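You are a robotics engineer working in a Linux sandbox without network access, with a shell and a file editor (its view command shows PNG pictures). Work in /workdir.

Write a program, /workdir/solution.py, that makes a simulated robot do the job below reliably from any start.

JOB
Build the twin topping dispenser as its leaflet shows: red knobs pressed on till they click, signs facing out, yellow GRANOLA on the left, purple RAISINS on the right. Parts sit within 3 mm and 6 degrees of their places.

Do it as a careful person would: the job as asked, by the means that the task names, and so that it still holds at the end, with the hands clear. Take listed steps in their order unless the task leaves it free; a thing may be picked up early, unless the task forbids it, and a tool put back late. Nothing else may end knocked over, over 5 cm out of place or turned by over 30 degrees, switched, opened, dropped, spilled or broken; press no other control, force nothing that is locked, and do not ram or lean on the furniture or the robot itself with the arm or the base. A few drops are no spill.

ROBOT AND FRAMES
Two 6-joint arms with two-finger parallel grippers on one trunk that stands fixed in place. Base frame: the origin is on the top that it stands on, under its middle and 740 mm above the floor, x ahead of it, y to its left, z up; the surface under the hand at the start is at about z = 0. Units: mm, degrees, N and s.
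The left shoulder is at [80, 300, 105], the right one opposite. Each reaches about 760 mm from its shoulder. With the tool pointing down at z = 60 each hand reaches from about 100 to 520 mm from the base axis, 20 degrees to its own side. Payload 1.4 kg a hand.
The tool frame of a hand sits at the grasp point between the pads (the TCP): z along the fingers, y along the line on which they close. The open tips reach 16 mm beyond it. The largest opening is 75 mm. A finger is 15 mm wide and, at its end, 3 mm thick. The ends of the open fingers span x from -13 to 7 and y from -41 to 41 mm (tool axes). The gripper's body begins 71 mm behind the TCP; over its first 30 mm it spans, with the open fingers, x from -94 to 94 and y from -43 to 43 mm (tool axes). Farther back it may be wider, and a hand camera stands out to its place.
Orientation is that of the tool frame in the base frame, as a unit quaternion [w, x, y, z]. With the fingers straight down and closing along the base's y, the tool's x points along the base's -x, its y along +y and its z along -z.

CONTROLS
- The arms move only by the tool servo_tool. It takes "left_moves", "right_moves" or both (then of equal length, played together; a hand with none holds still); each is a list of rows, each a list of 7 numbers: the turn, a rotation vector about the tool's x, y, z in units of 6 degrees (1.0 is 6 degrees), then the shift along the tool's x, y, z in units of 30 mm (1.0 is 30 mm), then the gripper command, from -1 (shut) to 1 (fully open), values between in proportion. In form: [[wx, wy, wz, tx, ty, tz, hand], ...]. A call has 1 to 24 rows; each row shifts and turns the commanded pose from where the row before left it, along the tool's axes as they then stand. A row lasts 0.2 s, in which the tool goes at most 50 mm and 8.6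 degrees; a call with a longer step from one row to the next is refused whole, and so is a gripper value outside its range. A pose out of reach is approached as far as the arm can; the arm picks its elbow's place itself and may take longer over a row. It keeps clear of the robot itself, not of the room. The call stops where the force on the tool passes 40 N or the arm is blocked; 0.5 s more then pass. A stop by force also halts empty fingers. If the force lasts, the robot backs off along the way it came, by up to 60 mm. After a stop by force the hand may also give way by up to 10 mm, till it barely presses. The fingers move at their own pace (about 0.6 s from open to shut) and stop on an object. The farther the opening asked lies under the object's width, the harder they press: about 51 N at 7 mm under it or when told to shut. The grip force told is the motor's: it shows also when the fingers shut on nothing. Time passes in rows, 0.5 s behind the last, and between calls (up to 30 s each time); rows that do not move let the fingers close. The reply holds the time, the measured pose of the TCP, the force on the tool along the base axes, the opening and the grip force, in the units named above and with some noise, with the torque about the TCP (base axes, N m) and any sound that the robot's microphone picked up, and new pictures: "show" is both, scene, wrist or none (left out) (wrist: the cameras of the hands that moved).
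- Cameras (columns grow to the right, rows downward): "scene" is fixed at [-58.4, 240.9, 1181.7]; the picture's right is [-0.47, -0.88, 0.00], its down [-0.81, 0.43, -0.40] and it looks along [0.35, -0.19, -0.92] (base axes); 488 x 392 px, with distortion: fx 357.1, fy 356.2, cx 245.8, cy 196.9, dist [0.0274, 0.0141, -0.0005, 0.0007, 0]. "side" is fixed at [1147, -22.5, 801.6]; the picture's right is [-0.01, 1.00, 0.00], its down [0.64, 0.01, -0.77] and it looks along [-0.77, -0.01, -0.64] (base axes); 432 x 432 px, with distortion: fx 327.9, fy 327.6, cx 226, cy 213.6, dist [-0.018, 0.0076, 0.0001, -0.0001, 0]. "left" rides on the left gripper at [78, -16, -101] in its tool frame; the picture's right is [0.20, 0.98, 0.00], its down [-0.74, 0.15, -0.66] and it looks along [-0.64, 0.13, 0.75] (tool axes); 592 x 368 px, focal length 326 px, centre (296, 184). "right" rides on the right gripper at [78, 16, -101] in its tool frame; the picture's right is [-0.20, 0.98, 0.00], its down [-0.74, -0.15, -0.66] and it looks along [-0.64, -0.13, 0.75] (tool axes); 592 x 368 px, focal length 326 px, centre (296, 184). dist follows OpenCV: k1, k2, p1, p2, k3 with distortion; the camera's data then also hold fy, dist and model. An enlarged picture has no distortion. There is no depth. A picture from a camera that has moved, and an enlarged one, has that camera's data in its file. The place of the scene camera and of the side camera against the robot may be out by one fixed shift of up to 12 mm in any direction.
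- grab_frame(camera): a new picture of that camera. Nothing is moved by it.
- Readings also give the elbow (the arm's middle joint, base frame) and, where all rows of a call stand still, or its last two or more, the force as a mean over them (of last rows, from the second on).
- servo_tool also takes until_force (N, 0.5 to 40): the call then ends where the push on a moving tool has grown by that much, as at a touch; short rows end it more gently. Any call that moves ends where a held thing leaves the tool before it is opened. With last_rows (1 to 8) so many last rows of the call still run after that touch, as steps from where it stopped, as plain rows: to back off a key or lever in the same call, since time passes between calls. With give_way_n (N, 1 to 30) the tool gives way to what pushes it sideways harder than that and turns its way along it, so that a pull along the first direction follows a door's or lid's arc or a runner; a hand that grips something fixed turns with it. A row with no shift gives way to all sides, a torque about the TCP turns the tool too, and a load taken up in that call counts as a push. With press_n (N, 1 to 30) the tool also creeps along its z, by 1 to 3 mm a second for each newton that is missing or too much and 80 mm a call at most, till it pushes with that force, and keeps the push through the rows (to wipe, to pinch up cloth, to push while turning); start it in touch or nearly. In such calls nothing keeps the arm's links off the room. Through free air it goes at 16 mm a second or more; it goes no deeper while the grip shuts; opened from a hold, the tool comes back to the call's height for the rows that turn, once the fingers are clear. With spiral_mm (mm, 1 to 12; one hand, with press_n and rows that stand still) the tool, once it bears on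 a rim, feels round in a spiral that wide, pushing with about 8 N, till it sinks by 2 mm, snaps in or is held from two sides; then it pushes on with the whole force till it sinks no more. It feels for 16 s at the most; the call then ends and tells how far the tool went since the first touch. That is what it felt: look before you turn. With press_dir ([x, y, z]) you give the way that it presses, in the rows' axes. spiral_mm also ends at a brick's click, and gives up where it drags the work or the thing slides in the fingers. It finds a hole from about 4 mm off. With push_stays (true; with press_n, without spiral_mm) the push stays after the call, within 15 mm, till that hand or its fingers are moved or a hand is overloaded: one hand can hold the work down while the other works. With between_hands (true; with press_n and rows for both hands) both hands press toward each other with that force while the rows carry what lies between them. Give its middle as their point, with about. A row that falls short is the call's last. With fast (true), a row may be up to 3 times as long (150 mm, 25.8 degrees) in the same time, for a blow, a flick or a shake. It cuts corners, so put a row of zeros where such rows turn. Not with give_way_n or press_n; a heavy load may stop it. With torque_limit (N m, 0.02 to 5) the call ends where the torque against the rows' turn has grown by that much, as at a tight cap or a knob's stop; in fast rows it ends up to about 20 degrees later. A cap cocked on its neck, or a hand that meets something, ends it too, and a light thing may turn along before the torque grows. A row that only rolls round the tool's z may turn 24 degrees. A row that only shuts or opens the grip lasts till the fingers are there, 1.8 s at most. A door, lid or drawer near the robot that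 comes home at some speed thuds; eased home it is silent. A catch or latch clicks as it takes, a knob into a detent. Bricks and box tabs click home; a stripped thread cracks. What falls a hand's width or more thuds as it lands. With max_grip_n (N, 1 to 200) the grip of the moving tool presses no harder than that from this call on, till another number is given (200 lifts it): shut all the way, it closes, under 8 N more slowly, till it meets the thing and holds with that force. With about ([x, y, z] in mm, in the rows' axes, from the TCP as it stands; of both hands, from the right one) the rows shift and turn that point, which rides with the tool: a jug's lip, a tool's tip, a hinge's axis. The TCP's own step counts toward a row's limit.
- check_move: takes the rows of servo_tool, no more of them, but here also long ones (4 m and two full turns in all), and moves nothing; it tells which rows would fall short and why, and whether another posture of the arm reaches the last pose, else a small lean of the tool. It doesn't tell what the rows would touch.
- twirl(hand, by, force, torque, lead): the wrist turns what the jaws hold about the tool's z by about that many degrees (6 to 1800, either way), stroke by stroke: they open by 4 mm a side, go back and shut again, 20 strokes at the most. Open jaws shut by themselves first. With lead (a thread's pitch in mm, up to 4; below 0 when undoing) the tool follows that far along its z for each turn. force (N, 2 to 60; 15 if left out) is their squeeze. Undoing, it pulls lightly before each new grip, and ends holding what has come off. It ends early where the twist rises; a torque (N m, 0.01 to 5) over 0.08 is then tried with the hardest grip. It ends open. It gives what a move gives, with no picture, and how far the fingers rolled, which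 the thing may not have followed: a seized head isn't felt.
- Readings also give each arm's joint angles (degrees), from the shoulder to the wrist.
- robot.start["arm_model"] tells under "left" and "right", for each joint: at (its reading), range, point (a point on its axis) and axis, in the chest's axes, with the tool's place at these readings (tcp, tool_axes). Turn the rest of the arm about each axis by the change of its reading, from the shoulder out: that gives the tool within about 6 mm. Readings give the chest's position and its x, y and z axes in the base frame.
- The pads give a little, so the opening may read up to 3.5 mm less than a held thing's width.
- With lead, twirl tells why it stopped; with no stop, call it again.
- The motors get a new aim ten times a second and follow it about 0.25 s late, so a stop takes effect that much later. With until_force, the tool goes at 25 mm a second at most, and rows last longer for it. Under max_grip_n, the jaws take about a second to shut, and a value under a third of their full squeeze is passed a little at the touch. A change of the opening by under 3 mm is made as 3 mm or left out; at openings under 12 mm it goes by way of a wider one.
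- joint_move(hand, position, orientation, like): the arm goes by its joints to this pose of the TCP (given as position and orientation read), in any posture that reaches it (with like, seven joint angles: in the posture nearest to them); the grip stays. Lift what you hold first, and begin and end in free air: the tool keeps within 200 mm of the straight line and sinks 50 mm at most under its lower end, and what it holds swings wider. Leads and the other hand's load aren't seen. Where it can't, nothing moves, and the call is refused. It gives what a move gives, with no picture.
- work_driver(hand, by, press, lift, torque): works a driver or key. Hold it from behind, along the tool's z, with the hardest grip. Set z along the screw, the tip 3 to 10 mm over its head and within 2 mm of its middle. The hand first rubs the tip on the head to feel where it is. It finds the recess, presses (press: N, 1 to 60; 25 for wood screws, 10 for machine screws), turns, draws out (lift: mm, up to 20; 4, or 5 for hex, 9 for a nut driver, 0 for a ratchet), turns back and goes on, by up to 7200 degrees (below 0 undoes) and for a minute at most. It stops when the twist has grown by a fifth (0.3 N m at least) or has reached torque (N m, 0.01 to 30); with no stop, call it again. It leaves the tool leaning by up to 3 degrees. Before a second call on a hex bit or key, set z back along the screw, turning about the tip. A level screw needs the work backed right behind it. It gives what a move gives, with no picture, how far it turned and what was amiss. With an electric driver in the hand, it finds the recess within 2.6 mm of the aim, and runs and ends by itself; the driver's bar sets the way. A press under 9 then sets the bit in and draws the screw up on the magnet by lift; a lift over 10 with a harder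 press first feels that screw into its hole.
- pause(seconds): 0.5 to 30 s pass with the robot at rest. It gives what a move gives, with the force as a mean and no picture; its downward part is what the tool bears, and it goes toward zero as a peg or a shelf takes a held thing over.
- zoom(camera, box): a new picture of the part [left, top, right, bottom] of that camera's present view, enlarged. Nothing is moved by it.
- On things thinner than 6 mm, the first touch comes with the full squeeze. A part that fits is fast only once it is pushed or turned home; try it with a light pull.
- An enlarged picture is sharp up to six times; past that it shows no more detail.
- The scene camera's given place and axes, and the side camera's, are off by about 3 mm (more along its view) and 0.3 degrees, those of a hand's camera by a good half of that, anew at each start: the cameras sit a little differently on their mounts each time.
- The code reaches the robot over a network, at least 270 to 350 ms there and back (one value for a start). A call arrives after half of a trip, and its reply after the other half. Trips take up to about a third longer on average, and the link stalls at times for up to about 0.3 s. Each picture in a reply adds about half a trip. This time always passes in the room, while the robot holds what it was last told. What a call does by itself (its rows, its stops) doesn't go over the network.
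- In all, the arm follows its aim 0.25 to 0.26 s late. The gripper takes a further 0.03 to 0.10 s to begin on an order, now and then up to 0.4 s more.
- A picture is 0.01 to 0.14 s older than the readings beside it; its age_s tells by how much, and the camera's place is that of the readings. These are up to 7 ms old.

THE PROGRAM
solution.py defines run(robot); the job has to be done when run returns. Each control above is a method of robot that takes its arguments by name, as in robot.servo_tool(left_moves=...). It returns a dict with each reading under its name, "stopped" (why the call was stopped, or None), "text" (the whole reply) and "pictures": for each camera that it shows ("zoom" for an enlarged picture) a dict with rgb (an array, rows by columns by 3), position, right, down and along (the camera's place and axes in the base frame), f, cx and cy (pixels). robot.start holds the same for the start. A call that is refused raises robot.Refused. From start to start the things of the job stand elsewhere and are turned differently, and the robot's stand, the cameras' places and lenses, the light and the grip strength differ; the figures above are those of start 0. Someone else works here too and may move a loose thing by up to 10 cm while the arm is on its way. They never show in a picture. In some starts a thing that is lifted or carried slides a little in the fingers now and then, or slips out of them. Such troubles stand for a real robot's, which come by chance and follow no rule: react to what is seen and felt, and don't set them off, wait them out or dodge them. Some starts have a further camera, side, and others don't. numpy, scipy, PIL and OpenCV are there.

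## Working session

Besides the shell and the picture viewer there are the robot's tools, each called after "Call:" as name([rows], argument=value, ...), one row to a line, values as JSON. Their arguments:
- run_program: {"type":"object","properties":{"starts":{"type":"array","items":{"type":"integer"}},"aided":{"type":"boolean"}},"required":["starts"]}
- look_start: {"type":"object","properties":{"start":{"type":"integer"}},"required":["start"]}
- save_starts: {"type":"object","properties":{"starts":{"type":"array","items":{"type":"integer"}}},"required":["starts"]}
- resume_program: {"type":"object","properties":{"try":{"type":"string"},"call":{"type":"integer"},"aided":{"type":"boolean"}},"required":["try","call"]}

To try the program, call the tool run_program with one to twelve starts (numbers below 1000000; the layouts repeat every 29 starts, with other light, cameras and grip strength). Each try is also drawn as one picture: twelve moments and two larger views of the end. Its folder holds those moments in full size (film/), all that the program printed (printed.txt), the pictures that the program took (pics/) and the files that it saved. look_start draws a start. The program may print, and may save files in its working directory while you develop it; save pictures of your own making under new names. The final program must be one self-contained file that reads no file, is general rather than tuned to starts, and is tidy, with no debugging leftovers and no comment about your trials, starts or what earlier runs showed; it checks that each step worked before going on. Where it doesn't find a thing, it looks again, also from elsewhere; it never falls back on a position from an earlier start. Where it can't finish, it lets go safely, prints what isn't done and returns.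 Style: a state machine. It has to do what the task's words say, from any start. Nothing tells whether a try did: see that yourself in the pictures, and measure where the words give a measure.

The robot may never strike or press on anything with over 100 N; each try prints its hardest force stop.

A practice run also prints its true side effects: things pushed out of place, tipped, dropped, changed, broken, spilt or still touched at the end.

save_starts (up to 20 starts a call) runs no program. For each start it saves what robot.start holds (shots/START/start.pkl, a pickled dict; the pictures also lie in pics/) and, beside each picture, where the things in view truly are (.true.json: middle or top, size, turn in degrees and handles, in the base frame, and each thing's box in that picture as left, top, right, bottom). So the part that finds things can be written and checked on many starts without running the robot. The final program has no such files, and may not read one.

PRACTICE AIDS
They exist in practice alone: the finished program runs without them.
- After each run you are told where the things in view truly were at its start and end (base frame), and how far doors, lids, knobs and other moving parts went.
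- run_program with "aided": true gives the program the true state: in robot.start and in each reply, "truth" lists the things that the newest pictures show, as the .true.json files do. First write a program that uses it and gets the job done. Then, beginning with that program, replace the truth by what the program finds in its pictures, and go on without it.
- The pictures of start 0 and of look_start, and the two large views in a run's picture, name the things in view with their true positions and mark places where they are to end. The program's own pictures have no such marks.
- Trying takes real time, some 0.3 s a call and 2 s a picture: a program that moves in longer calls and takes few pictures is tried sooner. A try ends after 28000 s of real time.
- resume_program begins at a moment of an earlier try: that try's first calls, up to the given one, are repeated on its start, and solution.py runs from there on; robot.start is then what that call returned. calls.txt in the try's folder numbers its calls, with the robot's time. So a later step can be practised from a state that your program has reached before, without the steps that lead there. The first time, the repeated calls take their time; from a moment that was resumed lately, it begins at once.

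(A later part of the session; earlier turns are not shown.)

```bash
cd /workdir; cat src/h_plan.py
```

```text
# ---------------------------------------------------------------- room, routes and holds

ROOMY = 45.0
CLUTTER_HEIGHT = 170.0
STAND_OFF = 28.0
LIFT = np.array(downward((20, 10, 5)), float)
VIA_POSTURES = np.array([(-10, 85, 60), (-15, 68, 55), (-25, 55, 45), (10, 55, 55), (-45, 92, 75)], float)


def ball_gaps(balls, others):
    """For each ball, the gap to the nearest of the other balls."""
    a, b = balls[..., :3], others[..., :3]
    square = (a ** 2).sum(-1)[..., None] - 2 * a @ np.swapaxes(b, -1, -2) + (b ** 2).sum(-1)[..., None, :]
    return (np.sqrt(np.maximum(square, 0)) - others[..., None, :, 3]).min(-1) - balls[..., 3]


def thing_gaps(balls, things):
    """For each ball, the gap to the nearest of the things, up to ROOMY."""
    rows = balls.reshape(-1, 4)
    gap, size = np.full(len(rows), ROOMY), (rows[:, :3] ** 2).sum(1)
    for thing in things:
        middle = thing.middle
        near = np.flatnonzero(size - 2 * rows[:, :3] @ middle + middle @ middle < (thing.shape.radius + ROOMY + rows[:, 3]) ** 2)
        if len(near):
            distance = thing.shape.distance(apply(inv(thing.pose), rows[near, :3]))
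            gap[near] = np.minimum(gap[near], distance - rows[near, 3])
    return gap.reshape(balls.shape[:-1])


def skin_balls(shape):
    return np.c_[shape.skin, np.zeros(len(shape.skin))]


def backward(tools, out=Z):
    """The direction in which an open hand comes away from a hold."""
    return unit(out - tools[..., :3, 2])


def lifted(q, via, share):
    """Postures with the shoulder, elbow and wrist bent by a share toward those of a via."""
    return q + share * np.isin(range(6), (1, 2, 3)) * (np.r_[0, via, 0, 0] - q)


def spare(width, letting_go=False):
    """The opening with which a hand comes to or leaves a thing of this width."""
    return np.clip(width + (9 if letting_go else 18), NARROWEST, WIDEST)


class Bench:
    """What stands on the table, and how much room that leaves to the arms."""

    def __init__(self, rig):
        self.rig, self.kinds, self.things = rig, make_kinds(), []
        self.random = np.random.default_rng(0)
        self.taboo, self.chart, self.lost, self.busy = [], None, [], np.zeros((0, 3))

    def all(self, name):
        return [t for t in self.things if t.kind.name == name]

    @property
    def stand(self):
        return self.all("stand")[0]

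    def map_clutter(self, view):
        """Whatever the view shows besides bare table, the things and the robot may be up to CLUTTER_HEIGHT high."""
        known = np.uint8(view.sight < 9999)
        own = np.zeros_like(known)
        for thing in self.things:
            outline = view.project(apply(thing.pose, thing.shape.hull))[0]
            cv2.fillConvexPoly(own, cv2.convexHull(outline.round().astype(np.int32)), 1)
        own = cv2.dilate(own, np.ones((13, 13)))
        known = cv2.dilate(known, np.ones((21, 21))) | own
        levels = cv2.GaussianBlur(view.levels(), (0, 0), 1.0)
        slope = np.hypot(cv2.Sobel(levels, -1, 1, 0), cv2.Sobel(levels, -1, 0, 1)).max(2) / 8
        marks, _ = ndimage.label((slope > max(2.2, 7 * view.grain())) & (known == 0))
        busy = cv2.dilate(np.uint8((np.bincount(marks.ravel()) > 25)[marks] & (marks > 0)), np.ones((7, 7)))
        areas, _ = ndimage.label((busy | known) == 0)
        rim = cv2.dilate(own, np.ones((5, 5))) > own
        touching = np.bincount(areas[rim], minlength=areas.max() + 1) > 20
        blobs, _ = ndimage.label(~(touching[areas] & (areas > 0)) & (known == 0))
        hugging = np.bincount(blobs[rim], minlength=blobs.max() + 1)
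        free = np.uint8((np.bincount(blobs.ravel()) < 300 + 14 * hugging)[blobs] | (blobs == 0))
        self.chart = view.project, view.f, cv2.distanceTransform(np.pad(free[1:-1, 1:-1], 1), cv2.DIST_L2, 3)

    def clutter_gaps(self, balls):
        """For each ball, how far it is at least from things that aren't known."""
        aside = 130 - np.hypot(balls[..., 0] - 60, np.abs(balls[..., 1]) - 300)
        if self.chart:
            project, f, distances = self.chart
            pixels, depth = project(balls[..., :3])
            u, v = np.moveaxis(np.clip(pixels, 0, np.array(distances.shape[::-1]) - 1).astype(int), -1, 0)
            aside = np.maximum(aside, distances[v, u] * depth / f)
        return np.maximum(aside, balls[..., 2] - CLUTTER_HEIGHT) - balls[..., 3]

    def body_gaps(self, arm, balls):
        """For each posture, the gap between the arm and the rest of the robot, leaving out the other arm."""
        hand, links = balls[..., :-LINK_COUNT:2, :], balls[..., -LINK_COUNT:, :]
        return np.min([ball_gaps(hand, KEEP_OUT).min(-1), ball_gaps(hand, links[..., :len(LINK_BALLS[1]), :]).min(-1) + 3,
                       ball_gaps(links, MAST).min(-1) + 10], axis=0)

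    def room(self, arm, q):
        """For each posture, the least gap around the arm and its load as things now stand."""
        balls = arm.balls(q, arm.opening if arm.load is None else arm.gap)
        other = self.rig.arms[OTHER[arm.name]]
        if arm.load is not None:
            balls = np.concatenate([carry(arm.frames(q)[..., 6, :, :] @ arm.load.local, skin_balls(arm.load.shape)), balls], -2)
        gaps = np.minimum(thing_gaps(balls, [t for t in self.things if t is not arm.load]), balls[..., 2] - balls[..., 3])
        gaps = np.minimum(gaps, np.maximum(self.clutter_gaps(balls) + 15, 12))
        neighbour = ball_gaps(balls[..., ::2, :], other.balls(other.q, other.gap)[::2]).min(-1) - 15
        return np.min([gaps.min(-1), self.body_gaps(arm, balls), neighbour], axis=0)

    def shortfall(self, arm, corners, ends, margin):
        """By how much a way misses the margin, which may shrink toward the ends to the room that is there."""
        q = np.vstack([corners[0], paced(arm, corners, 20)])
        if leeway(q).min() < min(leeway(q[[0, -1]]).min(), 2) - 0.5:
            return np.inf
        way = np.cumsum(np.r_[0, np.linalg.norm(np.diff(arm.reading_at(q)[:, :3, 3], axis=0), axis=1)])
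        need = np.minimum(np.minimum(ends[0] + margin / 200 * way, ends[1] + margin / 200 * (way[-1] - way)) - 2, margin)
        return (need - self.room(arm, q)).max()

    def escape(self, arm, start, room):
        """Grow a tree of small steps out of a tight spot till the way up is free."""
        nodes, parents, needs, tried = [start], [0], [min(room - 1.5, 14)], np.zeros(1)
        for _ in range(60):
            q = np.array(nodes)
            above = lifted(q, VIA_POSTURES[2], 1)
            worth = np.linalg.norm(q - above, axis=1) - 2 * np.array(needs) + 6 * tried + self.random.normal(0, 2, len(q))
            chosen = np.argsort(worth)[:8]
            k = chosen[0]
            if self.shortfall(arm, [q[k], above[k]], (needs[k] + 2, ROOMY), 14) <= 0:
                corners = [above[k]]
                while k:
                    corners.append(q[k])
                    k = parents[k]
                return corners[::-1]
            tried[chosen] += 1
            source = np.repeat(chosen, 10)
            step = self.random.normal(0, (1.6, 1.6, 2, 3.5, 3.5, 5), (len(source), 6)) + 2 * unit(above - q)[source]
            rooms = self.room(arm, q[source] + np.multiply.outer((0.5, 1), step))
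            good = np.flatnonzero((rooms.min(0) > np.array(needs)[source]) & (leeway(q[source] + step) > 1.5))
            nodes += list(q[source[good]] + step[good])
            parents += list(source[good])
            needs += [min(max(needs[source[i]], rooms[1, i] - 5), 14) for i in good]
            tried = np.pad(tried, (0, len(good)))
        raise Setback(f"the {arm.name} arm finds no free way")

    def route(self, arm, goal, start=None):
        """Corners in joint space that lead the arm to the goal with room to spare."""
        start = arm.goal if start is None else start
        ends = self.room(arm, np.array([start, goal]))
        routes = [[start, goal]]
        for via, a, b in itertools.product(VIA_POSTURES, (0, 0.3, 0.6, 1), (0, 0.3, 0.6, 1)):
            routes += [[start, *(lifted(q, via, share) for q, share in ((start, a), (goal, b)) if share), goal]] * bool(a + b)
        routes.sort(key=lambda corners: np.linalg.norm(np.diff(corners, axis=0), axis=1).sum())
        for corners in routes:
            if self.shortfall(arm, corners, ends, 26) <= 0:
                return corners[1:]
        up, down = self.escape(arm, start, ends[0]), self.escape(arm, goal, ends[1])
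        if self.shortfall(arm, [up[-1], down[-1]], (ROOMY, ROOMY), 10) > 0:
            raise Setback(f"the {arm.name} arm finds no free way")
        return up + down[::-1] + [goal]

    def viewpoints(self, arm, point, near, far):
        """Postures from which the arm's camera has the point in its picture beyond the fingers, and its places."""
        q = self.random.uniform((-120, -60, 30, -20, -75, -110), (120, 75, 160, 88, 75, 110), (12000, 6))
        cameras = arm.frames(q)[:, 6] @ arm.camera.local
        eyes = cameras[:, :3, 3].copy()
        along, distance = unit(point - eyes), np.linalg.norm(point - eyes, axis=1)
        right = unit(cross(cameras[:, :3, 1], along))
        cameras[:, :3, :3] = np.stack([right, cross(along, right), along], -1)
        aims = np.array([turn(X, -15) @ turn(Y, a) for a in (-22, -11, 0, 11, 22)])
        q = arm.solve(cameras @ aims[np.arange(len(q)) % len(aims)] @ inv(arm.camera.local))
        good = (leeway(q) > 6) & (distance > near) & (distance < far) & (along[:, 2] < -0.05) & (eyes[:, 2] > 70)
        return q[good], eyes[good]

    def exposure(self, eye, points, balls, but):
        """How many of the points neither the things nor the balls hide from an eye."""
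        points = points[~shadowed(eye, points, balls)]
        for thing in self.things:
            if thing is not but and len(points) and shadowed(eye, points, np.r_[thing.middle, thing.shape.radius][None]).any():
                points = points[~thing.shape.hides(*(apply(inv(thing.pose), p) for p in (eye, points)))]
        return len(points)

    def seat(self, kind, station):
        """Where a part belongs, following the part that it sits on."""
        place = self.stand.pose @ shift(STATIONS[station], 0, 0)
        for base in self.all(kind.base):
            if base.station == station:
                own = base.kind.twin(base.pose, place @ base.kind.seat) @ inv(base.kind.seat)
                at = apply(own, kind.seat[:3, 3])
                if base.kind.name != "wheel":
                    place = place @ turn(Z, yaw_of(inv(place) @ own))
                return moved(place @ kind.seat, at - apply(place, kind.seat[:3, 3]))
        return place @ kind.seat

    def free_spots(self, thing, count=7):
        """Spots on the table, far apart, with room for the thing and a hand."""
        grid = np.array([(x, y, 25, 0) for x in range(100, 561, 20) for y in range(-640, 641, 20)], float)
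        others = [t for t in self.things if t is not thing]
        size = 0.8 * thing.shape.radius + norm(thing.shape.middle[:2])
        gap = np.min([thing_gaps(grid + (0, 0, 0, size), others), ball_gaps(grid, FURNITURE) - size - 25,
                      self.clutter_gaps(grid) - size - 10], axis=0)
        spots = []
        worth = np.where(gap > min(12, gap.max() - 1), gap, -999)
        worth -= np.maximum(200 - np.linalg.norm(grid[:, None, :2] - self.busy[:, :2], axis=2).min(1, initial=999), 0)
        while len(spots) < count and worth.max() > -500:
            middle = 1 if len(spots) < 4 else 0.1
            spots.append(grid[np.argmax(worth - middle * 0.25 * np.abs(grid[:, 1]) - 0.1 * np.abs(grid[:, 0] - 300)), :2])
            worth[np.linalg.norm(grid[:, :2] - spots[-1], axis=1) < 90] = -999
        return spots


class Site:
    """A place where a thing may be taken or left. For each arm and hold it tells the cost, and the twin pose of the
    thing and the way that suit best."""

    def __init__(self, bench, thing, holds, pose=None, station=None, ways=None):
        kind = thing.kind
        self.bench, self.thing, self.station = bench, thing, station
        self.others = [t for t in bench.things if t is not thing]
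        self.pose = pose if station is None else bench.seat(kind, station)
        self.own_ways = ways is None and station is not None
        self.ways = ways = kind.ways if self.own_ways else LIFT if ways is None else ways
        if station is not None:
            ways = ways @ bench.stand.pose[:3, :3].T
        self.out = unit(ways[0, -3] - ways[0, -2])
        self.lenience = 3.0 * (np.arange(len(holds)) == 0) * thing.carried
        poses, widths, costs = (np.array(c) for c in zip(*holds))
        twin, way, hold = np.indices((len(kind.symmetry), len(ways), len(holds))).reshape(3, -1)
        tools = self.pose @ kind.symmetry[twin] @ poses[hold]
        extra = 0.5 * costs[hold] + np.array([self.way_cost(w) for w in ways])[way]
        total = np.array([self.rate(arm, tools, widths[hold], ways[way], hold, extra) for arm in bench.rig.arms.values()])
        total = total.reshape(2, -1, len(holds))
        self.cost, best = total.min(1), total.argmin(1)
        self.twin, self.way = kind.symmetry[best // len(ways)], best % len(ways)

    def way_cost(self, way):
        """A high release costs a little; the load has to pass the loose things and start in free air."""
        if not self.own_ways:
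            return 0.0
        balls = carry(np.array([moved(self.pose, o) for o in np.linspace(way[0], way[1], 5)]), skin_balls(self.thing.shape))
        loose = [t for t in self.others if t.parent is None and t is not self.bench.stand]
        gap = min(thing_gaps(balls, loose).min(), thing_gaps(balls[0], self.others).min() + 4,
                  ball_gaps(balls, FURNITURE).min())
        return 0.08 * way[-1, 2] + 0.3 * max(norm(way[-1, :2]) - 2, 0) + (max(15 - gap, 0) / 8) ** 2 if gap > 4 else np.inf

    def rate(self, arm, tools, widths, ways, holds, extra):
        bench, held = self.bench, moved(tools, ways[:, -1])
        index = np.flatnonzero((tools[:, 2, 2] < 0.3) & np.isfinite(extra))
        index = index[leeway(arm.solve(held[index])) > 2]
        away, offsets = backward(tools[index], self.out), ways[index]
        stops = [moved(held[index], d * away) for d in (0, 12, STAND_OFF)] \
            + [moved(tools[index], offset) for offset in (offsets[:, 0], offsets[:, :2].mean(1), offsets[:, 1])]
        q = arm.solve(np.stack(stops, 1))
        least = leeway(q).min(1)
        sight = apply(inv(arm.mount), (self.pose[:3, 3] - tools[index, :3, 3])[:, None] @ tools[index, :3, :3])[:, 0]
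        cost = extra[index] + (np.maximum(16 - least, 0) / 9) ** 2 + (q[:, 0, 5] / 130) ** 2 + (q[:, 0, 4] / 110) ** 2 \
            + 2 * ramp(np.abs(sight[:, 1]) / sight[:, 2].clip(1), 0.4, 0.8) ** 2
        for failed in (posture for who, posture in bench.taboo if who is arm):
            cost += 6 * np.exp(-((q - failed) ** 2).sum(-1).min(1) / 15 ** 2)
        opening = spare(widths[index], self.station is not None)
        keep = least > 2
        for part in (slice(0, 1), slice(1, None)):
            if part.start:
                keep &= best_few(np.where(keep, cost, np.inf), holds[index], 6)
            index, q, cost, opening = index[keep], q[keep], cost[keep], opening[keep]
            balls = arm.balls(q[:, part], np.broadcast_to(opening[:, None], q[:, part].shape[:2]))
            slack = np.minimum(balls[..., 3], 12) / 2
            gap = (thing_gaps(balls, self.others) - slack).min((1, 2), initial=99)
            gap = np.minimum(gap, bench.body_gaps(arm, balls).min(1) - 3)
            floor = (balls[..., 2] - balls[..., 3] - slack).min((1, 2), initial=99)
            own = balls[:, :3 - part.start, :-LINK_COUNT]
            local = apply(inv(self.pose), own[..., :3] - ways[index, -1, None, None])
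            fits = (self.thing.shape.distance(local) - own[..., 3]).min((1, 2), initial=99) > 0.7
            cost += 0.7 * (np.maximum(8 - gap, 0) / 5) ** 2 + 4 * ramp(-bench.clutter_gaps(balls).min((1, 2), initial=99), -8, 30)
            lenience = self.lenience[holds[index]]
            keep = (gap + lenience > 0.5) & (floor + lenience > 1) & (fits | (lenience > 0))
        total = np.full(len(tools), np.inf)
        total[index[keep]] = cost[keep]
        return total


def best_few(cost, groups, count):
    """Which costs are among the lowest few of their group."""
    order = np.lexsort((cost, groups))
    rank = np.arange(len(order)) - np.searchsorted(groups[order], groups[order])
    return (rank < count)[np.argsort(order)]


class Move:
    """One arm takes a thing with one hold at one site and leaves it at another."""

    def __init__(self, cost, source, target, side, number, holds):
        self.cost, self.thing, self.target = cost, target.thing, target
        self.arm = list(target.bench.rig.arms.values())[side]
        self.hold, self.width = holds[number][:2]
        self.twin = target.twin[side, number]
        self.way = target.ways[target.way[side, number]]
        if source is not None:
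            self.hold, self.twin = source.twin[side, number] @ self.hold, self.twin @ inv(source.twin[side, number])


RELAY_COST = 4.0


def plan_push(bench, thing, short):
    """The move in which a hand pushes a pan home by its tab."""
    holds, start = pushes((0, thing.shape.lower[1], 14), 8), -short - 6
    way = np.array([(0, start, 20), (0, start, 0), (0, start / 2, 0), (0, 0, 0)])
    site = Site(bench, thing, holds, station=thing.station, ways=way[None])
    return Move(site.cost.min(), None, site, *np.unravel_index(site.cost.argmin(), site.cost.shape), holds)


def plan_move(bench, thing, station, carrier=None, width=None, patience=6.0):
    """The first move that brings the thing to its seat, by way of the table if it has to be taken anew.
    With no station, the move that puts it on a free spot."""
    holds = thing.kind.holds if carrier is None else [(inv(thing.local), width, 0.0)]
    source = Site(bench, thing, holds, thing.pose) if carrier is None else None
    taking = source.cost if source else np.array([[0 if arm is carrier else np.inf] for arm in bench.rig.arms.values()])

    def best_move(target, rest):
        total = taking + target.cost[:, :len(taking.T)] + rest
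        return Move(total.min(), source, target, *np.unravel_index(total.argmin(), total.shape), holds)

    def spots():
        return [Site(bench, thing, holds, flat(x, y, yaw) @ rest) for x, y in bench.free_spots(thing)
                for rest in thing.kind.perches for period in [thing.kind.period(rest)]
                for yaw in np.arange(0, period - 1, 45 if period > 180 else 30)]

    if station is None:
        return min((best_move(site, 0) for site in spots()), key=lambda move: move.cost)
    seat = Site(bench, thing, holds, station=station)
    direct = best_move(seat, 0)
    penalty = RELAY_COST * (1 + thing.relays)
    if direct.cost < patience + penalty - RELAY_COST or np.isinf(taking).all():
        return direct
    if carrier is not None:
        holds = holds + thing.kind.holds
        seat = Site(bench, thing, holds, station=station)
    relays = spots()
    costs = np.array([site.cost.ravel() for site in relays])
    rest = (costs + seat.cost.ravel()).min(1) + penalty
    hops = np.array([(costs + row).min(1) for row in costs]) + penalty
    for _ in range(2):
        rest = np.minimum(rest, (hops + rest).min(1))
    return min([direct] + [best_move(site, value) for site, value in zip(relays, rest)], key=lambda move: move.cost)


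def plan_clearing(bench, plan, cost, thing, station):
    """A move that takes away the loose part which makes a plan cost so much, or None."""
    bench.busy = np.array([thing.middle, apply(bench.seat(thing.kind, station), thing.shape.middle)])
    options = []
    for blocker in [t for t in bench.things if t is not thing and t.parent is None and t.kind.holds and t.relays < 3]:
        if np.linalg.norm(bench.busy - blocker.middle, axis=1).min() < 150 + blocker.shape.radius:
            things, bench.things = bench.things, [t for t in bench.things if t is not blocker]
            eased, bench.things = plan().cost, things
            if eased + 2 * RELAY_COST < cost:
                move = plan_move(bench, blocker, None)
                options.append((eased + move.cost + 2 * RELAY_COST, move))
    total, move = min(options, key=lambda pair: pair[0], default=(np.inf, None))
    return move if total < cost else None
```

```bash
cd /workdir; cat src/i_sight.py
```

```text
# ---------------------------------------------------------------- finding things and keeping track of them

TABLE_LOW, TABLE_HIGH = np.array([-60.0, -840.0]), np.array([760.0, 840.0])
ON_TABLE = (0.05, 0.05, 2.5, 2.0, 2.0, 0.05)
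SHIFTED = (0.05, 0.05, 7, 7, 7, 0.05)
IN_HAND = (1.2, 2.0, 1.2, 1.0, 0.5, 1.0)
SLID = (1.5, 14, 1.5, 4, 0.5, 5)
SEATED = (0.7, 0.7, 1.5, 1.0, 1.0, 1.0)
ASKEW = (4, 4, 4, 2, 2, 6)
FOUND, PRESENT = 0.72, 0.17
COMPASS = turns(Z, 14)[:, :3, 0]


class Lost(Setback):
    def __init__(self, thing):
        super().__init__(f"the {thing.kind.name} isn't where it was")
        self.thing = thing


def table_points(step):
    """Points of the table that an arm can reach."""
    points = np.mgrid[TABLE_LOW[0]:TABLE_HIGH[0]:step, TABLE_LOW[1]:TABLE_HIGH[1]:step, 0:1].reshape(3, -1).T
    return points[np.hypot(points[:, 0] - 60, np.abs(points[:, 1]) - 300) < 730]


class Search:
    """Slides a shape's edges and colour over the table as one view shows it, block by block and level by level."""

    LEVEL, BLOCK, RIM = 15.0, 420.0, 270.0

    def __init__(self, view, cell):
        self.view, self.cell, self.layers, self.maps = view, cell, {}, {}
        self.low = TABLE_LOW - self.RIM
        self.grid = np.moveaxis(np.mgrid[tuple(slice(a, b, cell) for a, b in zip(self.low, TABLE_HIGH + 2 * self.RIM))], 0, -1)

    def layer(self, level, channel):
        """Edges of one direction, or one tint, as they would lie at the height of a level."""
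        if level not in self.maps:
            pixels, depth = self.view.project(np.dstack([self.grid, np.full(self.grid.shape[:2], level * self.LEVEL)]))
            pixels = np.where(depth[..., None] > 20, pixels, -9).clip(-9, 9999).round().astype(np.int16)
            blocked = cv2.remap(self.view.sight, pixels, None, cv2.INTER_NEAREST) < depth
            self.maps[level] = np.where(blocked[..., None], np.int16(-9), pixels)
        if (level, channel) not in self.layers:
            if isinstance(channel, str):
                colours = cv2.remap(cv2.blur(self.view.rgb, (3, 3)), self.maps[level], None, cv2.INTER_NEAREST)
                layer = 100 * self.view.likeness(colours, channel) * (self.maps[level][..., 0] >= 0)
            else:
                image = self.view.edge_maps(3 if self.cell < 4 else 5)[channel]
                layer = cv2.remap(image.view(np.uint8), self.maps[level], None, cv2.INTER_NEAREST).view(np.int8)
            self.layers[level, channel] = layer.astype(np.int8)
        return self.layers[level, channel]

    def tally(self, points, channels, count):
        """The mean over the points of their layers, for each shift of them within a block."""
        eye = self.view.camera.pose[:3, 3]
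        levels = np.round(points[:, 2] / self.LEVEL).astype(int)
        slid = eye + (points - eye) * ((eye[2] - levels * self.LEVEL) / (eye[2] - points[:, 2]))[:, None]
        cells = np.round((slid[:, :2] - self.low) / self.cell).astype(int) - count // 2
        total = np.zeros((count, count), np.int16)
        for (i, j), level, channel in zip(cells.clip(0, np.array(self.grid.shape[:2]) - count).tolist(), levels.tolist(), channels):
            total += self.layer(level, channel)[i:i + count, j:j + count]
        return total / np.float32(100 * len(points))

    def surroundings(self, node):
        """Points of the table that are seen just outside a thing's outline."""
        eye, points = self.view.camera.pose[:3, 3], apply(node.pose, node.shape.hull)
        shadow = eye + (points - eye) * (eye[2] / (eye[2] - points[:, 2:]))
        return shadow[np.argmax(COMPASS @ shadow.T, axis=1)] + 9 * COMPASS

    def candidates(self, kind, rests):
        """Likely poses, the best first."""
        shape, view, found = kind.shape, self.view, []
        size = min(self.BLOCK, 0.4 * view.camera.pose[2, 3])
        count = int(size / self.cell) + 2
        middles = np.unique((table_points(40)[view.shows(table_points(40)), :2] - TABLE_LOW) // size, axis=0)
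        for (x, y), rest in itertools.product(TABLE_LOW + (middles + 0.5) * size, rests):
            period = kind.period(rest)
            yaws = np.linspace(0, period, int(np.radians(period) * shape.radius / (2.0 * self.cell)) + 1, endpoint=False)
            best, best_yaw = np.full((count, count), -1, np.float32), np.zeros((count, count))
            for yaw in yaws if period > 20 else [0]:
                node = Node(flat(x, y, yaw) @ rest, shape=shape)
                index = facing_edges(view, node, shape.radius * view.f / (9 * norm(view.camera.pose[:3, 3] - (x, y, 0))))
                eye = apply(inv(node.pose), view.camera.pose[:3, 3])
                index = index[~shape.hides(eye, shape.points[index] + 0.3 * shape.out[index])]
                if len(index) < 8:
                    continue
                points, _, normal, _ = edge_geometry(view, node, index[np.argsort(shape.rank[index])[:90]])
                inside, around = apply(node.pose, shape.inner[:14]), self.surroundings(node)
                variety = min(0.4 + 4 * np.linalg.eigvalsh(normal.T @ normal / len(normal))[0], 1)
                score = variety * self.tally(points, direction_bins(normal).tolist(), count) \
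                    + 0.35 * (self.tally(inside, [shape.tint] * 14, count) - self.tally(around, [shape.tint] * 14, count))
                best_yaw[score > best] = yaw
                best = np.maximum(best, score)
            peaks = (best == ndimage.maximum_filter(best, int(shape.radius / self.cell / 2) + 3)) & (best > 0.15)
            found += [(best[i, j], flat(x + (i - count // 2) * self.cell, y + (j - count // 2) * self.cell, best_yaw[i, j]) @ rest)
                      for i, j in np.argwhere(peaks)]
        return sorted(found, key=lambda pair: -pair[0])


class Sight:
    """Fits the things on the bench to what the cameras show."""

    def __init__(self, bench):
        self.bench, self.rig, self.belief = bench, bench.rig, bench.rig.belief

    def hiders(self, but=None):
        return [t for t in self.bench.things if t is not but] + [f for arm in self.rig.arms.values() for f in arm.fingers]

    def missing(self):
        return [name for name, count in STOCK.items() if len(self.bench.all(name)) < count]

    def trial(self, views, kind, pose, spread, about, but=None):
        """Fit a thing of that kind near a pose, with the cameras as they are."""
        belief, node = Belief(), Node(pose, shape=kind.shape)
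        belief.doubt(node, spread, about=about)
        fit = Fit(belief, views, [node], self.hiders(but))
        fit.align(views[0], [node])
        return node, fit.refine()

    def find(self, view, tumbled=False):
        """Add what the view shows of the missing things."""
        searches = {}
        for name in self.missing():
            kind = self.bench.kinds[name]
            if name == "rack":
                signs = [t for t in self.bench.things if t.kind.name in SIGNS and t.parent is None]
                poses = [(0.5, sign.pose @ shift(0, y, -4)) for sign in signs for y in (-26, 26)]
            else:
                cell = 6.0 if kind.shape.radius > 120 else 3.0
                poses = searches.setdefault(cell, Search(view, cell)).candidates(kind, kind.rests if tumbled else [kind.delivered])
            rated = [self.rate(view, kind, *pair) for pair in [p for p in poses[:60] if self.has_room(kind, p[1])][:7]]
            for worth, pose in sorted(rated, key=lambda pair: -pair[0]):
                if worth > FOUND * (0.8 if name == "hopper" else 1) and name in self.missing() and self.has_room(kind, pose):
                    self.add(kind, pose)

    def add(self, kind, pose):
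        """Put a thing on the bench; a lost one of its kind comes back with all that rides on it."""
        thing = next((t for t in self.bench.lost if t.kind is kind), None) or Thing(kind, pose)
        if thing in self.bench.lost:
            self.bench.lost.remove(thing)
            if kind.name == "stand":
                pose = min((pose @ look for look in kind.looks), key=lambda T: apart(T, thing.pose)[1])
        thing.ride_on(None, pose)
        self.bench.things.append(thing)
        self.unsettle(thing)

    def forget(self, thing):
        self.bench.things.remove(thing)
        self.bench.lost.append(thing)
        thing.station = None

    def rate(self, view, kind, score, pose):
        tries = [self.trial([view], kind, pose @ look, (0.05, 0.05, 3, 3, 3, 0.05), shift(pose[:3, 3]))
                 for look in kind.looks]
        node, fit = max(tries, key=lambda pair: pair[1].support[pair[0]])
        support = fit.support[node] * min(fit.seen[node] / max(20, 0.4 * kind.shape.radius), 1)
        tint = view.tint_of(node, self.hiders())
        return (score + support) * (0.3 + 0.7 * ramp(tint, 0.1, 0.6 if kind.shape.tint in HUES else 0.3)), node.pose

    def has_room(self, kind, pose):
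        balls, middle = carry(pose, skin_balls(kind.shape)), apply(pose, kind.shape.middle)
        others = [t for t in self.bench.things if not {kind.name, t.kind.name} <= {"rack", *SIGNS} and t.parent not in self.bench.lost]
        inside = [np.all(np.abs(apply(inv(t.pose), middle) - t.shape.middle) < (t.shape.upper - t.shape.lower) / 2)
                  for t in others if t.kind.name not in ("stand", "pan")]
        return not any(inside) and thing_gaps(balls, others).min() > -0.5 and ball_gaps(balls, self.rig.blockers(None)).min() > -25

    def fit(self, views):
        fit = Fit(self.belief, views, self.bench.things, self.hiders())
        for view in views:
            fit.align(view, self.bench.things)
        return fit.refine((10, 5, 3))

    def audit(self, view, thing):
        """The view's evidence for each way round that a thing on the table might be."""
        trials = [self.trial([view], thing.kind, thing.pose @ look, ON_TABLE, shift(thing.middle), thing)
                  for look in thing.kind.looks]
        return np.array([fit.evidence(node) for node, fit in trials])

    def doubts(self, thing):
        """The frame in which a thing may have moved, by how much it usually has, and by how much at worst."""
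        if thing.parent is None:
            return shift(thing.pose[:3, 3]), ON_TABLE, SHIFTED
        if thing.carried:
            return thing.parent.pose @ shift(PAD), IN_HAND, SLID
        return shift(thing.middle), SEATED, ASKEW

    def unsettle(self, thing):
        about, usual, _ = self.doubts(thing)
        self.belief.doubt(thing, usual, about=about)

    def study(self, views, suspect=None):
        """Fit all things to the views. Gives the fit and, if the suspect rather seems to have been shifted or to be
        the other way round, the change that this takes."""
        fit, change = self.fit(views), None
        if suspect is not None:
            about, _, worst = self.doubts(suspect)
            looks = suspect.kind.looks if suspect.parent is None else suspect.kind.misfits[:1 if suspect.carried else None]
            node, best = max((self.trial(views, suspect.kind, suspect.pose @ look, worst, about, suspect) for look in looks),
                             key=lambda pair: pair[1].evidence(pair[0]))
            way, angle = apart(node.pose, suspect.pose)
            if best.evidence(node) > 1.1 * fit.evidence(suspect) + 1.5 and (way > 1.5 or angle > 2):
                change = inv(suspect.pose) @ node.pose
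        return fit, change

    def look(self, thing, arm, afar=False):
        """Look at a thing with an arm's camera and, if wanted or needed, with the others that see it."""
        for each in self.bench.things:
            about, usual, _ = self.doubts(each)
            self.belief.doubt(each, np.multiply(usual, 0.2 if usual is IN_HAND else 0.04), 1.0, about)
        views = [self.rig.view(arm.name)]
        if not afar:
            fit, change = self.study(views, thing)
            if change is None and fit.evidence(thing) > 7:
                return self.conclude(fit, thing)
            fit.undo()
        points = apply(thing.pose, thing.shape.skin)
        frame = np.vstack([points, thing.middle + 48 * np.vstack([np.eye(3), -np.eye(3)])])
        shares = {c: self.rig.sees(c, points) for c in self.rig.cameras if c != arm.name}
        views += filter(None, [self.rig.view(c, frame) for c in sorted(shares, key=lambda c: -shares[c])[:2] if shares[c] > 0.3])
        fit, change = self.study(views, thing)
        if change is not None:
            fit.undo()
            thing.local = thing.local @ change
            self.unsettle(thing)
            fit = self.fit(views)
        return self.conclude(fit, thing)

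    def conclude(self, fit, thing):
        lost = [t for t in self.bench.things if fit.seen[t] > (15 if t is thing else 60) and fit.support[t] < PRESENT]
        if lost:
            fit.undo()
            raise Lost(lost[0] if thing not in lost else thing)
        fit.accept()
        return fit
```

```bash
cd /workdir; cat src/j_job.py
```

```text
# ---------------------------------------------------------------- the job

ASIDE = np.array([135.0, 12, 35, 10, 0, 0])
HOME = np.array([60.0, -15, 68, 55, 0, 0])
CRAMPED, PATIENCE = 14.0, 130
PROBES = ((0, 0), (0, 0), (1.1, 0.6), (-1.1, -0.6), (-1.1, 1.1), (1.1, -1.1), (2, 0), (-2, 0), (0, 2), (0, -2))


def outward(arm, q):
    return q * (SIDE[arm.name], 1, 1, 1, 1, 1)


class Job:
    """The state machine: each state does one step, checks it and gives the state that comes next."""

    def __init__(self, robot):
        self.rig = Rig(robot)
        self.bench = Bench(self.rig)
        self.sight = Sight(self.bench)
        self.arms = list(self.rig.arms.values())
        self.state, self.move, self.station = self.wake, None, None
        self.calibrated, self.stage, self.probes, self.most, self.idle = False, 0, 0, 0, 0

    def step(self):
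        placed = sum(t.station is not None for t in self.bench.things) if self.state == self.choose else 0
        self.most, self.idle = max(self.most, placed), 0 if placed > self.most else self.idle + 1
        if self.idle == PATIENCE:
            self.state = self.give_up
        try:
            self.state = self.state()
        except Setback as setback:
            print(f"{self.state.__name__}: {setback}")
            self.trouble, self.state = setback, self.recover

    # -------- ways of moving

    def other(self, arm):
        return self.rig.arms[OTHER[arm.name]]

    def make_way(self, arm, postures):
        """Send the other arm home if it stands where this one has to go."""
        other = self.other(arm)
        balls = arm.balls(np.array(postures), WIDEST).reshape(-1, 4)
        for retreat in (HOME, ASIDE):
            if ball_gaps(balls, other.balls(other.q, other.gap)).min() < 55:
                self.travel(other, outward(other, retreat))

    def route(self, arm, goal):
        try:
            return self.bench.route(arm, goal)
        except Setback:
            other = self.other(arm)
            self.rig.move({other: self.bench.route(other, outward(other, HOME))})
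            return self.bench.route(arm, goal)

    def travel(self, arm, goal):
        self.rig.move({arm: self.route(arm, goal)})

    def posture(self, arm, tool):
        q = arm.solve(tool)
        if leeway(q) < 0:
            raise Setback(f"the {arm.name} arm doesn't reach")
        return q

    def arrive(self, arm, tool, check):
        """Travel to a pose, stopping a hand's width short of it to check that nothing has moved."""
        path = np.vstack([arm.goal, paced(arm, [arm.goal, *self.route(arm, self.posture(arm, tool))], 10)])
        left = np.linalg.norm(arm.frames(path)[:, 6, :3, 3] - tool[:3, 3], axis=1)
        stop = max(np.flatnonzero(left > 70), default=0)
        if stop:
            self.rig.move({arm: path[1:stop + 1]})
            self.rig.settle(arm, 3, 1)
        before = {t: t.pose for t in self.bench.things if t is not arm.load}
        check()
        if any(apart(pose, t.pose)[0] > 8 or apart(pose, t.pose)[1] > 10 for t, pose in before.items()):
            return False
        self.rig.move({arm: path[stop + 1:]}, 18)
        return True

    def watch(self, arm, postures, points):
        """Let the other arm look at the points from across this arm's own line of sight."""
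        other, point = self.other(arm), points.mean(0)
        busy = arm.balls(np.array(postures), arm.gap)
        own_line = unit((arm.frames(postures[-1])[6] @ arm.camera.local)[:3, 3] - point)
        q, eyes = self.bench.viewpoints(other, point, 220, 720)
        if self.rig.sees(other.name, point + 40 * np.vstack([np.eye(3), -np.eye(3)])) > 0.9:
            q, eyes = np.vstack([q, other.goal]), np.vstack([eyes, other.camera.pose[:3, 3]])
        lines, way = unit(eyes - point), np.linalg.norm(q - other.goal, axis=1)
        cost = 2 * (lines @ own_line) ** 2 + 1.5 * np.abs(lines[:, 2] - 0.35) + np.linalg.norm(eyes - point, axis=1) / 700 \
            + np.minimum(way / 40, 0.6) + way / 400 + np.maximum(150 - SIDE[other.name] * eyes[:, 1], 0) / 200
        index = np.argsort(cost)[:500]
        index = index[ball_gaps(other.balls(q[index], other.gap)[:, ::3], busy.reshape(-1, 4)[::3]).min(1, initial=999) > 75][:200]
        index = index[self.bench.room(other, q[index]) > 30][:40]
        blockers = np.vstack([busy[-1], FURNITURE])
        cost = [cost[k] - 4 * self.bench.exposure(eyes[k], points, blockers, arm.load) / len(points) for k in index]
        if cost and way[index[np.argmin(cost)]] > 0.1:
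            self.travel(other, q[index[np.argmin(cost)]])
        self.make_way(arm, postures)

    # -------- finding the parts

    def wake(self):
        self.rig.move({arm: [lifted(arm.q, VIA_POSTURES[0], 1), outward(arm, HOME), outward(arm, ASIDE)] for arm in self.arms})
        return self.survey

    def survey(self):
        """With the arms out of the way, find the things that are new or no longer where they were."""
        for arm in self.arms:
            goal = outward(arm, ASIDE if arm.load is None else HOME)
            if norm(arm.goal - goal) > 1:
                self.travel(arm, goal)
        points = table_points(40)
        view = self.rig.panorama("scene", np.vstack([points, points[points[:, 0] > 500] + 260 * Z]), 0.8)
        if self.bench.things:
            fit = self.sight.fit([view])
            fit.undo()
            for thing in [t for t in self.bench.things if t.parent is None and fit.seen[t] > 12 and fit.support[t] < 0.3]:
                self.sight.forget(thing)
        self.sight.find(view)
        if self.sight.missing():
            self.sight.find(view, tumbled=True)
        self.sight.fit([view]).accept()
        self.bench.map_clutter(view)
        if self.sight.missing():
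            print("missing", self.sight.missing())
        if not self.calibrated:
            return self.calibrate
        return self.choose if self.move is None or self.move.arm.load is None else self.carry

    def calibrate(self):
        """Each arm learns where its hand truly is by looking at the things from postures that differ widely."""
        votes = {thing: np.zeros(len(thing.kind.looks)) for thing in self.bench.things if len(thing.kind.looks) > 1}
        for arm in self.arms:
            near = sorted(self.bench.things, key=lambda t: norm(t.middle - arm.shoulder[:3, 3] - 250 * X))[:8]
            point, done = np.mean([t.middle for t in near], axis=0), []
            postures, eyes = self.bench.viewpoints(arm, point, 300, 600)
            postures = postures[(eyes[:, 2] > 230) & (np.abs(postures[:, 0]) < 100)][:400]
            postures = postures[(self.bench.room(arm, postures) > 35) & (arm.balls(postures, WIDEST)[:, :-LINK_COUNT, 2].min(1) > 150)]
            for _ in range(8):
                spread = [np.linalg.norm(postures - q, axis=1) for q in done] or [-np.linalg.norm(postures - lifted(postures, VIA_POSTURES[0], 1) * (1, 1, 1, 1, 0, 0), axis=1)]
                best = np.argmax(np.min(spread, axis=0))
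                self.travel(arm, postures[best])
                view = self.rig.view(arm.name)
                fit = self.sight.fit([view])
                if sum(fit.support[t] * fit.seen[t] for t in fit.things) > 0.3 * sum(fit.seen.values()) + 20:
                    fit.accept()
                    done.append(postures[best])
                    for thing in votes:
                        votes[thing] += self.sight.audit(view, thing) if fit.seen[thing] > 15 else 0
                else:
                    fit.undo()
                postures = np.delete(postures, best, 0)
                if len(done) == 4:
                    break
            self.travel(arm, outward(arm, HOME))
        for thing, vote in votes.items():
            print(thing.kind.name, vote.round())
            if vote.max() > 1.1 * vote[0] + 5:
                thing.pose = thing.pose @ thing.kind.looks[vote.argmax()]
                self.sight.unsettle(thing)
        self.calibrated = True
        return self.choose

    # -------- bringing a part

    def open_seats(self):
        """The kinds and stations of the first step that isn't done."""
        for step in STEPS:
            seats = [(name, k) for k, name in enumerate(step) if not any(t.station == k for t in self.bench.all(name))]
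            if seats:
                return seats
        return []

    def choose(self):
        self.bench.busy = np.zeros((0, 3))
        for pan in self.bench.all("pan"):
            if pan.station is not None and not self.sits(pan):
                return self.plan_shove(pan)
        seats = self.open_seats()
        if not seats:
            return self.finish
        moves = {(thing, station): plan_move(self.bench, thing, station)
                 for name, station in seats for thing in self.bench.all(name) if thing.station is None}
        if not moves:
            raise Setback(f"no {seats[0][0]} is to be seen")

        def total(pair):
            later = [m.cost for (t, s), m in moves.items() if t is not pair[0] and s != pair[1]]
            return min(moves[pair].cost, 999) + 0.99 * min(later + [99]) - 0.5 * pair[0].relays * (len(moves) > 1)

        thing, self.station = min(moves, key=total)
        self.move = moves[thing, self.station]
        return self.begin(lambda: plan_move(self.bench, thing, self.station), self.approach, self.choose)

    def begin(self, plan, onward, again):
        """Go on with the planned move, or first with one that makes room for it."""
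        thing = self.move.thing
        if self.move.cost > CRAMPED:
            clearing = plan_clearing(self.bench, plan, self.move.cost, thing, self.station)
            if clearing:
                self.move, self.station, onward = clearing, None, self.approach
        if not np.isfinite(self.move.cost):
            raise Setback(f"no hand can bring the {thing.kind.name} to its place")
        move = self.move
        taking = [moved(move.thing.pose, offset) @ move.hold for offset in LIFT[0, [0, -1]]]
        return onward if self.allowed(self.way_tools(move.hold)) and (onward != self.approach or self.allowed(taking)) else again

    def way_tools(self, hold):
        return [self.place(offset) @ hold for offset in self.move.way]

    def allowed(self, tools):
        """Ask the robot about poses of the hand; what it refuses is shunned from now on."""
        arm = self.move.arm
        postures = arm.solve(np.array(tools))
        if self.rig.allows(arm, postures):
            return True
        self.bench.taboo.append((arm, postures[-1]))
        if len(self.bench.taboo) > 60:
            raise Setback("the robot's own body is in the way")
        return False

    def approach(self):
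        arm, thing = self.move.arm, self.move.thing
        tool = thing.pose @ self.move.hold
        self.make_way(arm, [self.posture(arm, tool)])
        arm.opening = float(spare(self.move.width))
        if not self.arrive(arm, moved(tool, STAND_OFF * backward(tool)), lambda: self.sight.look(thing, arm)):
            return self.choose
        self.rig.settle(arm, 2, 1)
        self.sight.look(thing, arm)
        way, angle = apart(tool, thing.pose @ self.move.hold)
        return self.grasp if way < 10 and angle < 10 else self.choose

    def grasp(self):
        arm, thing, hold = self.move.arm, self.move.thing, self.move.hold
        tool = thing.pose @ hold
        self.rig.line(arm, moved(tool, 16 * backward(tool)))
        self.rig.line(arm, tool)
        if norm(arm.lag()[3:]) > 6:
            raise Setback("the fingers met something")
        self.rig.settle(arm, 1.0, 2)
        self.rig.grip(arm, 0, max_grip_n=thing.kind.grip)
        miss = twist(shift(-PAD) @ inv(arm.hand.pose) @ thing.pose @ hold @ shift(PAD)) * (0, 1, 0, 1, 0, 1)
        if abs(arm.gap + 1.5 - self.move.width) > 4:
            raise Setback(f"the fingers shut to {arm.gap} mm")
        arm.load, lift = thing, LIFT[0, 0] if thing.parent is None else self.bench.stand.pose[:3, :3] @ thing.kind.ways[0, -3]
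        thing.ride_on(arm.hand, arm.hand.pose @ shift(PAD) @ untwist(miss) @ shift(-PAD) @ inv(hold))
        self.sight.unsettle(thing)
        self.rig.line(arm, moved(tool, lift))
        self.sight.look(thing, arm)
        return self.carry

    def place(self, offset):
        """Where the carried part is to be at an offset of its way."""
        site = self.move.target
        if site.station is None:
            return moved(site.pose @ self.move.twin, offset)
        return moved(self.bench.seat(site.thing.kind, site.station) @ self.move.twin, self.bench.stand.pose[:3, :3] @ offset)

    def tool_at(self, offset):
        return self.place(offset) @ inv(self.move.thing.local)

    def carry(self):
        arm, thing = self.move.arm, self.move.thing
        self.move = plan_move(self.bench, thing, self.station, arm, self.move.width, self.move.cost + 3)
        if not np.isfinite(self.move.cost):
            raise Setback(f"the {thing.kind.name} can't be put down")
        if not self.allowed(self.way_tools(inv(thing.local))):
            return self.carry
        self.stage, self.probes = 0, 0
        postures, seated = [self.posture(arm, self.tool_at(offset)) for offset in self.move.way[:-2]], self.move.target.station is not None
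        if seated:
            self.watch(arm, postures, apply(self.place(self.move.way[-3]), thing.shape.skin))
        else:
            self.make_way(arm, postures)
        way, angle = apart(thing.pose, self.place(self.move.way[-3]))
        if seated and way < 15 and angle < 15:
            self.stage = len(self.move.way) - 3
        elif not self.arrive(arm, self.tool_at(self.move.way[0]), lambda: self.sight.look(thing, arm)):
            return self.carry
        return self.line_up if seated else self.set_down

    def let_go(self, parent, pose):
        arm, thing, out = self.move.arm, self.move.thing, self.move.target.out
        self.rig.grip(arm, spare(self.move.width, True))
        arm.load, thing.station = None, self.move.target.station
        thing.ride_on(parent, pose)
        self.sight.unsettle(thing)
        tool = arm.frames(arm.goal)[6]
        self.rig.line(arm, moved(tool, STAND_OFF * backward(tool, out)))

    def set_down(self):
        arm, thing = self.move.arm, self.move.thing
        self.rig.settle(arm, 1.5, 2)
        self.sight.look(thing, arm)
        self.rig.line(arm, self.tool_at(np.zeros(3)))
        self.rig.settle(arm, 1.0, 1)
        pose = self.place(np.zeros(3))
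        thing.relays += 1
        self.let_go(None, moved(pose, (thing.pose - pose)[:3, 3] * (1, 1, 0)))
        self.sight.look(thing, arm)
        return self.choose

    # -------- putting it in

    def miss(self, offset):
        """How far the leading end of the carried part is off an offset of its way, as a share of its play."""
        thing = self.move.thing
        place = thing.kind.twin(self.place(offset), thing.pose)
        error = apply(thing.pose, thing.kind.lead) - apply(place, thing.kind.lead)
        error = np.abs(error @ self.bench.stand.pose[:3, :3]).max(0)
        return max((error / thing.kind.play).max(), apart(thing.pose, place)[1] / 3)

    def shortfall(self, offset):
        return (self.move.thing.pose - self.place(offset))[:3, 3] @ self.move.target.out

    def line_up(self):
        """Go to the next point of the way and correct by sight, most closely at the last one before the seat."""
        arm, thing, way = self.move.arm, self.move.thing, self.move.way
        last, offset = self.stage == len(way) - 3, way[self.stage]
        if last:
            offset = offset + self.aside()
        for within in (0.55, 0.65, 0.75, 0.85, 1.0, 1.5) if last else (3, 3, 3, 4):
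            self.rig.line(arm, self.tool_at(offset))
            self.rig.settle(arm, within * min(thing.kind.play), 2)
            self.sight.look(thing, arm, afar=True)
            if self.miss(offset) < within:
                self.stage += not last
                return self.insert if last else self.line_up
        raise Setback(f"the {thing.kind.name} doesn't come into line")

    def aside(self):
        """After a miss, the part is tried a little off the line that the pictures give."""
        u, v = PROBES[self.probes]
        return u * X + v * (Z if self.move.thing.kind.name == "knob" else Y)

    def insert(self):
        arm, way = self.move.arm, self.move.way
        for offset in (way[-2] + self.aside(), way[-1]):
            self.rig.line(arm, self.tool_at(offset), 6)
            self.rig.settle(arm, 1.2, 1)
            if self.shortfall(offset) > 1.8:
                self.sight.look(self.move.thing, arm, afar=True)
            if self.shortfall(offset) > 2.8:
                self.rig.line(arm, self.tool_at(way[-3]))
                self.probes += 1
                if self.probes == len(PROBES):
                    raise Setback(f"the {self.move.thing.kind.name} doesn't go in")
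                return self.line_up
        self.rig.settle(arm, 1.2, 2)
        return self.release

    def release(self):
        self.let_go(self.bench.stand, self.place(np.minimum(self.move.way[-1], 0)))
        return self.inspect

    def sits(self, thing):
        seat = self.bench.seat(thing.kind, thing.station)
        way, angle = apart(thing.kind.twin(thing.pose, seat), seat)
        return way < 2.4 and angle < 3.5

    def inspect(self):
        """A part that doesn't sit is taken up again, but a pan that lies in its rails is pushed home."""
        arm, thing = self.move.arm, self.move.thing
        for _ in range(2):
            self.sight.look(thing, arm, afar=True)
            if self.sits(thing):
                break
        seat = self.bench.seat(thing.kind, thing.station)
        error = twist(inv(seat) @ thing.kind.twin(thing.pose, seat))
        print(f"{thing.kind.name} {self.station}: {error.round(1)}")
        if not self.sits(thing):
            if thing.kind.name != "pan" or np.abs(error[[0, 1, 2, 3, 5]]).max() > 2.5:
                thing.station = None
        return self.choose

    def shortness(self, pan):
        return -(inv(self.bench.seat(pan.kind, pan.station)) @ pan.pose)[1, 3]

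    def plan_shove(self, pan):
        self.move, self.station = plan_push(self.bench, pan, self.shortness(pan)), pan.station
        return self.begin(lambda: plan_push(self.bench, pan, self.shortness(pan)), self.shove, self.choose)

    def shove(self):
        arm, pan, way = self.move.arm, self.move.thing, self.move.way
        tools = self.way_tools(self.move.hold)
        self.make_way(arm, [self.posture(arm, tools[1])])
        arm.opening = NARROWEST
        if not self.arrive(arm, tools[0], lambda: self.sight.look(pan, arm)):
            return self.choose
        self.rig.settle(arm, 1.5, 2)
        self.sight.look(pan, arm)
        for offset in (way[1], way[-1] + 3 * Y):
            self.rig.line(arm, self.place(offset) @ self.move.hold, 6)
            self.rig.settle(arm, 1.5, 3)
        pan.pose = self.place(np.zeros(3))
        self.sight.unsettle(pan)
        for offset in (way[1], way[0]):
            self.rig.line(arm, self.place(offset) @ self.move.hold)
        return self.inspect

    # -------- setbacks and the end

    def back_off(self, arm):
        """Stop pressing on whatever holds the arm back, and go some way back along its trail."""
        if arm.load is None and arm.gap < arm.opening + 3:
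            arm.opening = max(arm.opening, float(spare(self.move.width if self.move else WIDEST)))
        trail = np.array([*arm.trail, arm.q])
        places = arm.reading_at(trail)[:, :3, 3]
        nearest = np.argmin(np.linalg.norm(places[:-1] - places[-1], axis=1)) if arm.trail else 0
        back = trail[nearest::-1]
        way = np.cumsum(np.linalg.norm(np.diff(places[nearest::-1], axis=0, prepend=places[-1:]), axis=1))
        enough = (way > 15) & (self.bench.room(arm, back) > 6) | (way > 70)
        arm.goal, arm.trim = arm.q, np.zeros(6)
        self.rig.grip(arm, arm.opening)
        self.rig.move({arm: back[:np.argmax(enough) + 1 if enough.any() else None]}, CREEP, slack=25)

    def recover(self):
        arm = self.move.arm if self.move else None
        if isinstance(self.trouble, Lost) and self.trouble.thing in self.bench.things:
            thing = self.trouble.thing
            if arm and thing is arm.load:
                arm.load = None
            self.sight.forget(thing)
        for each in self.arms:
            if each.jolted or each is arm and self.bench.room(each, each.q[None])[0] < 6:
                self.back_off(each)
                each.jolted = False
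        return self.survey

    def give_up(self):
        return None

    def finish(self):
        for arm in self.arms:
            self.travel(arm, outward(arm, HOME))
        return None


def run(robot):
    job = Job(robot)
    while job.state:
        job.step()
```

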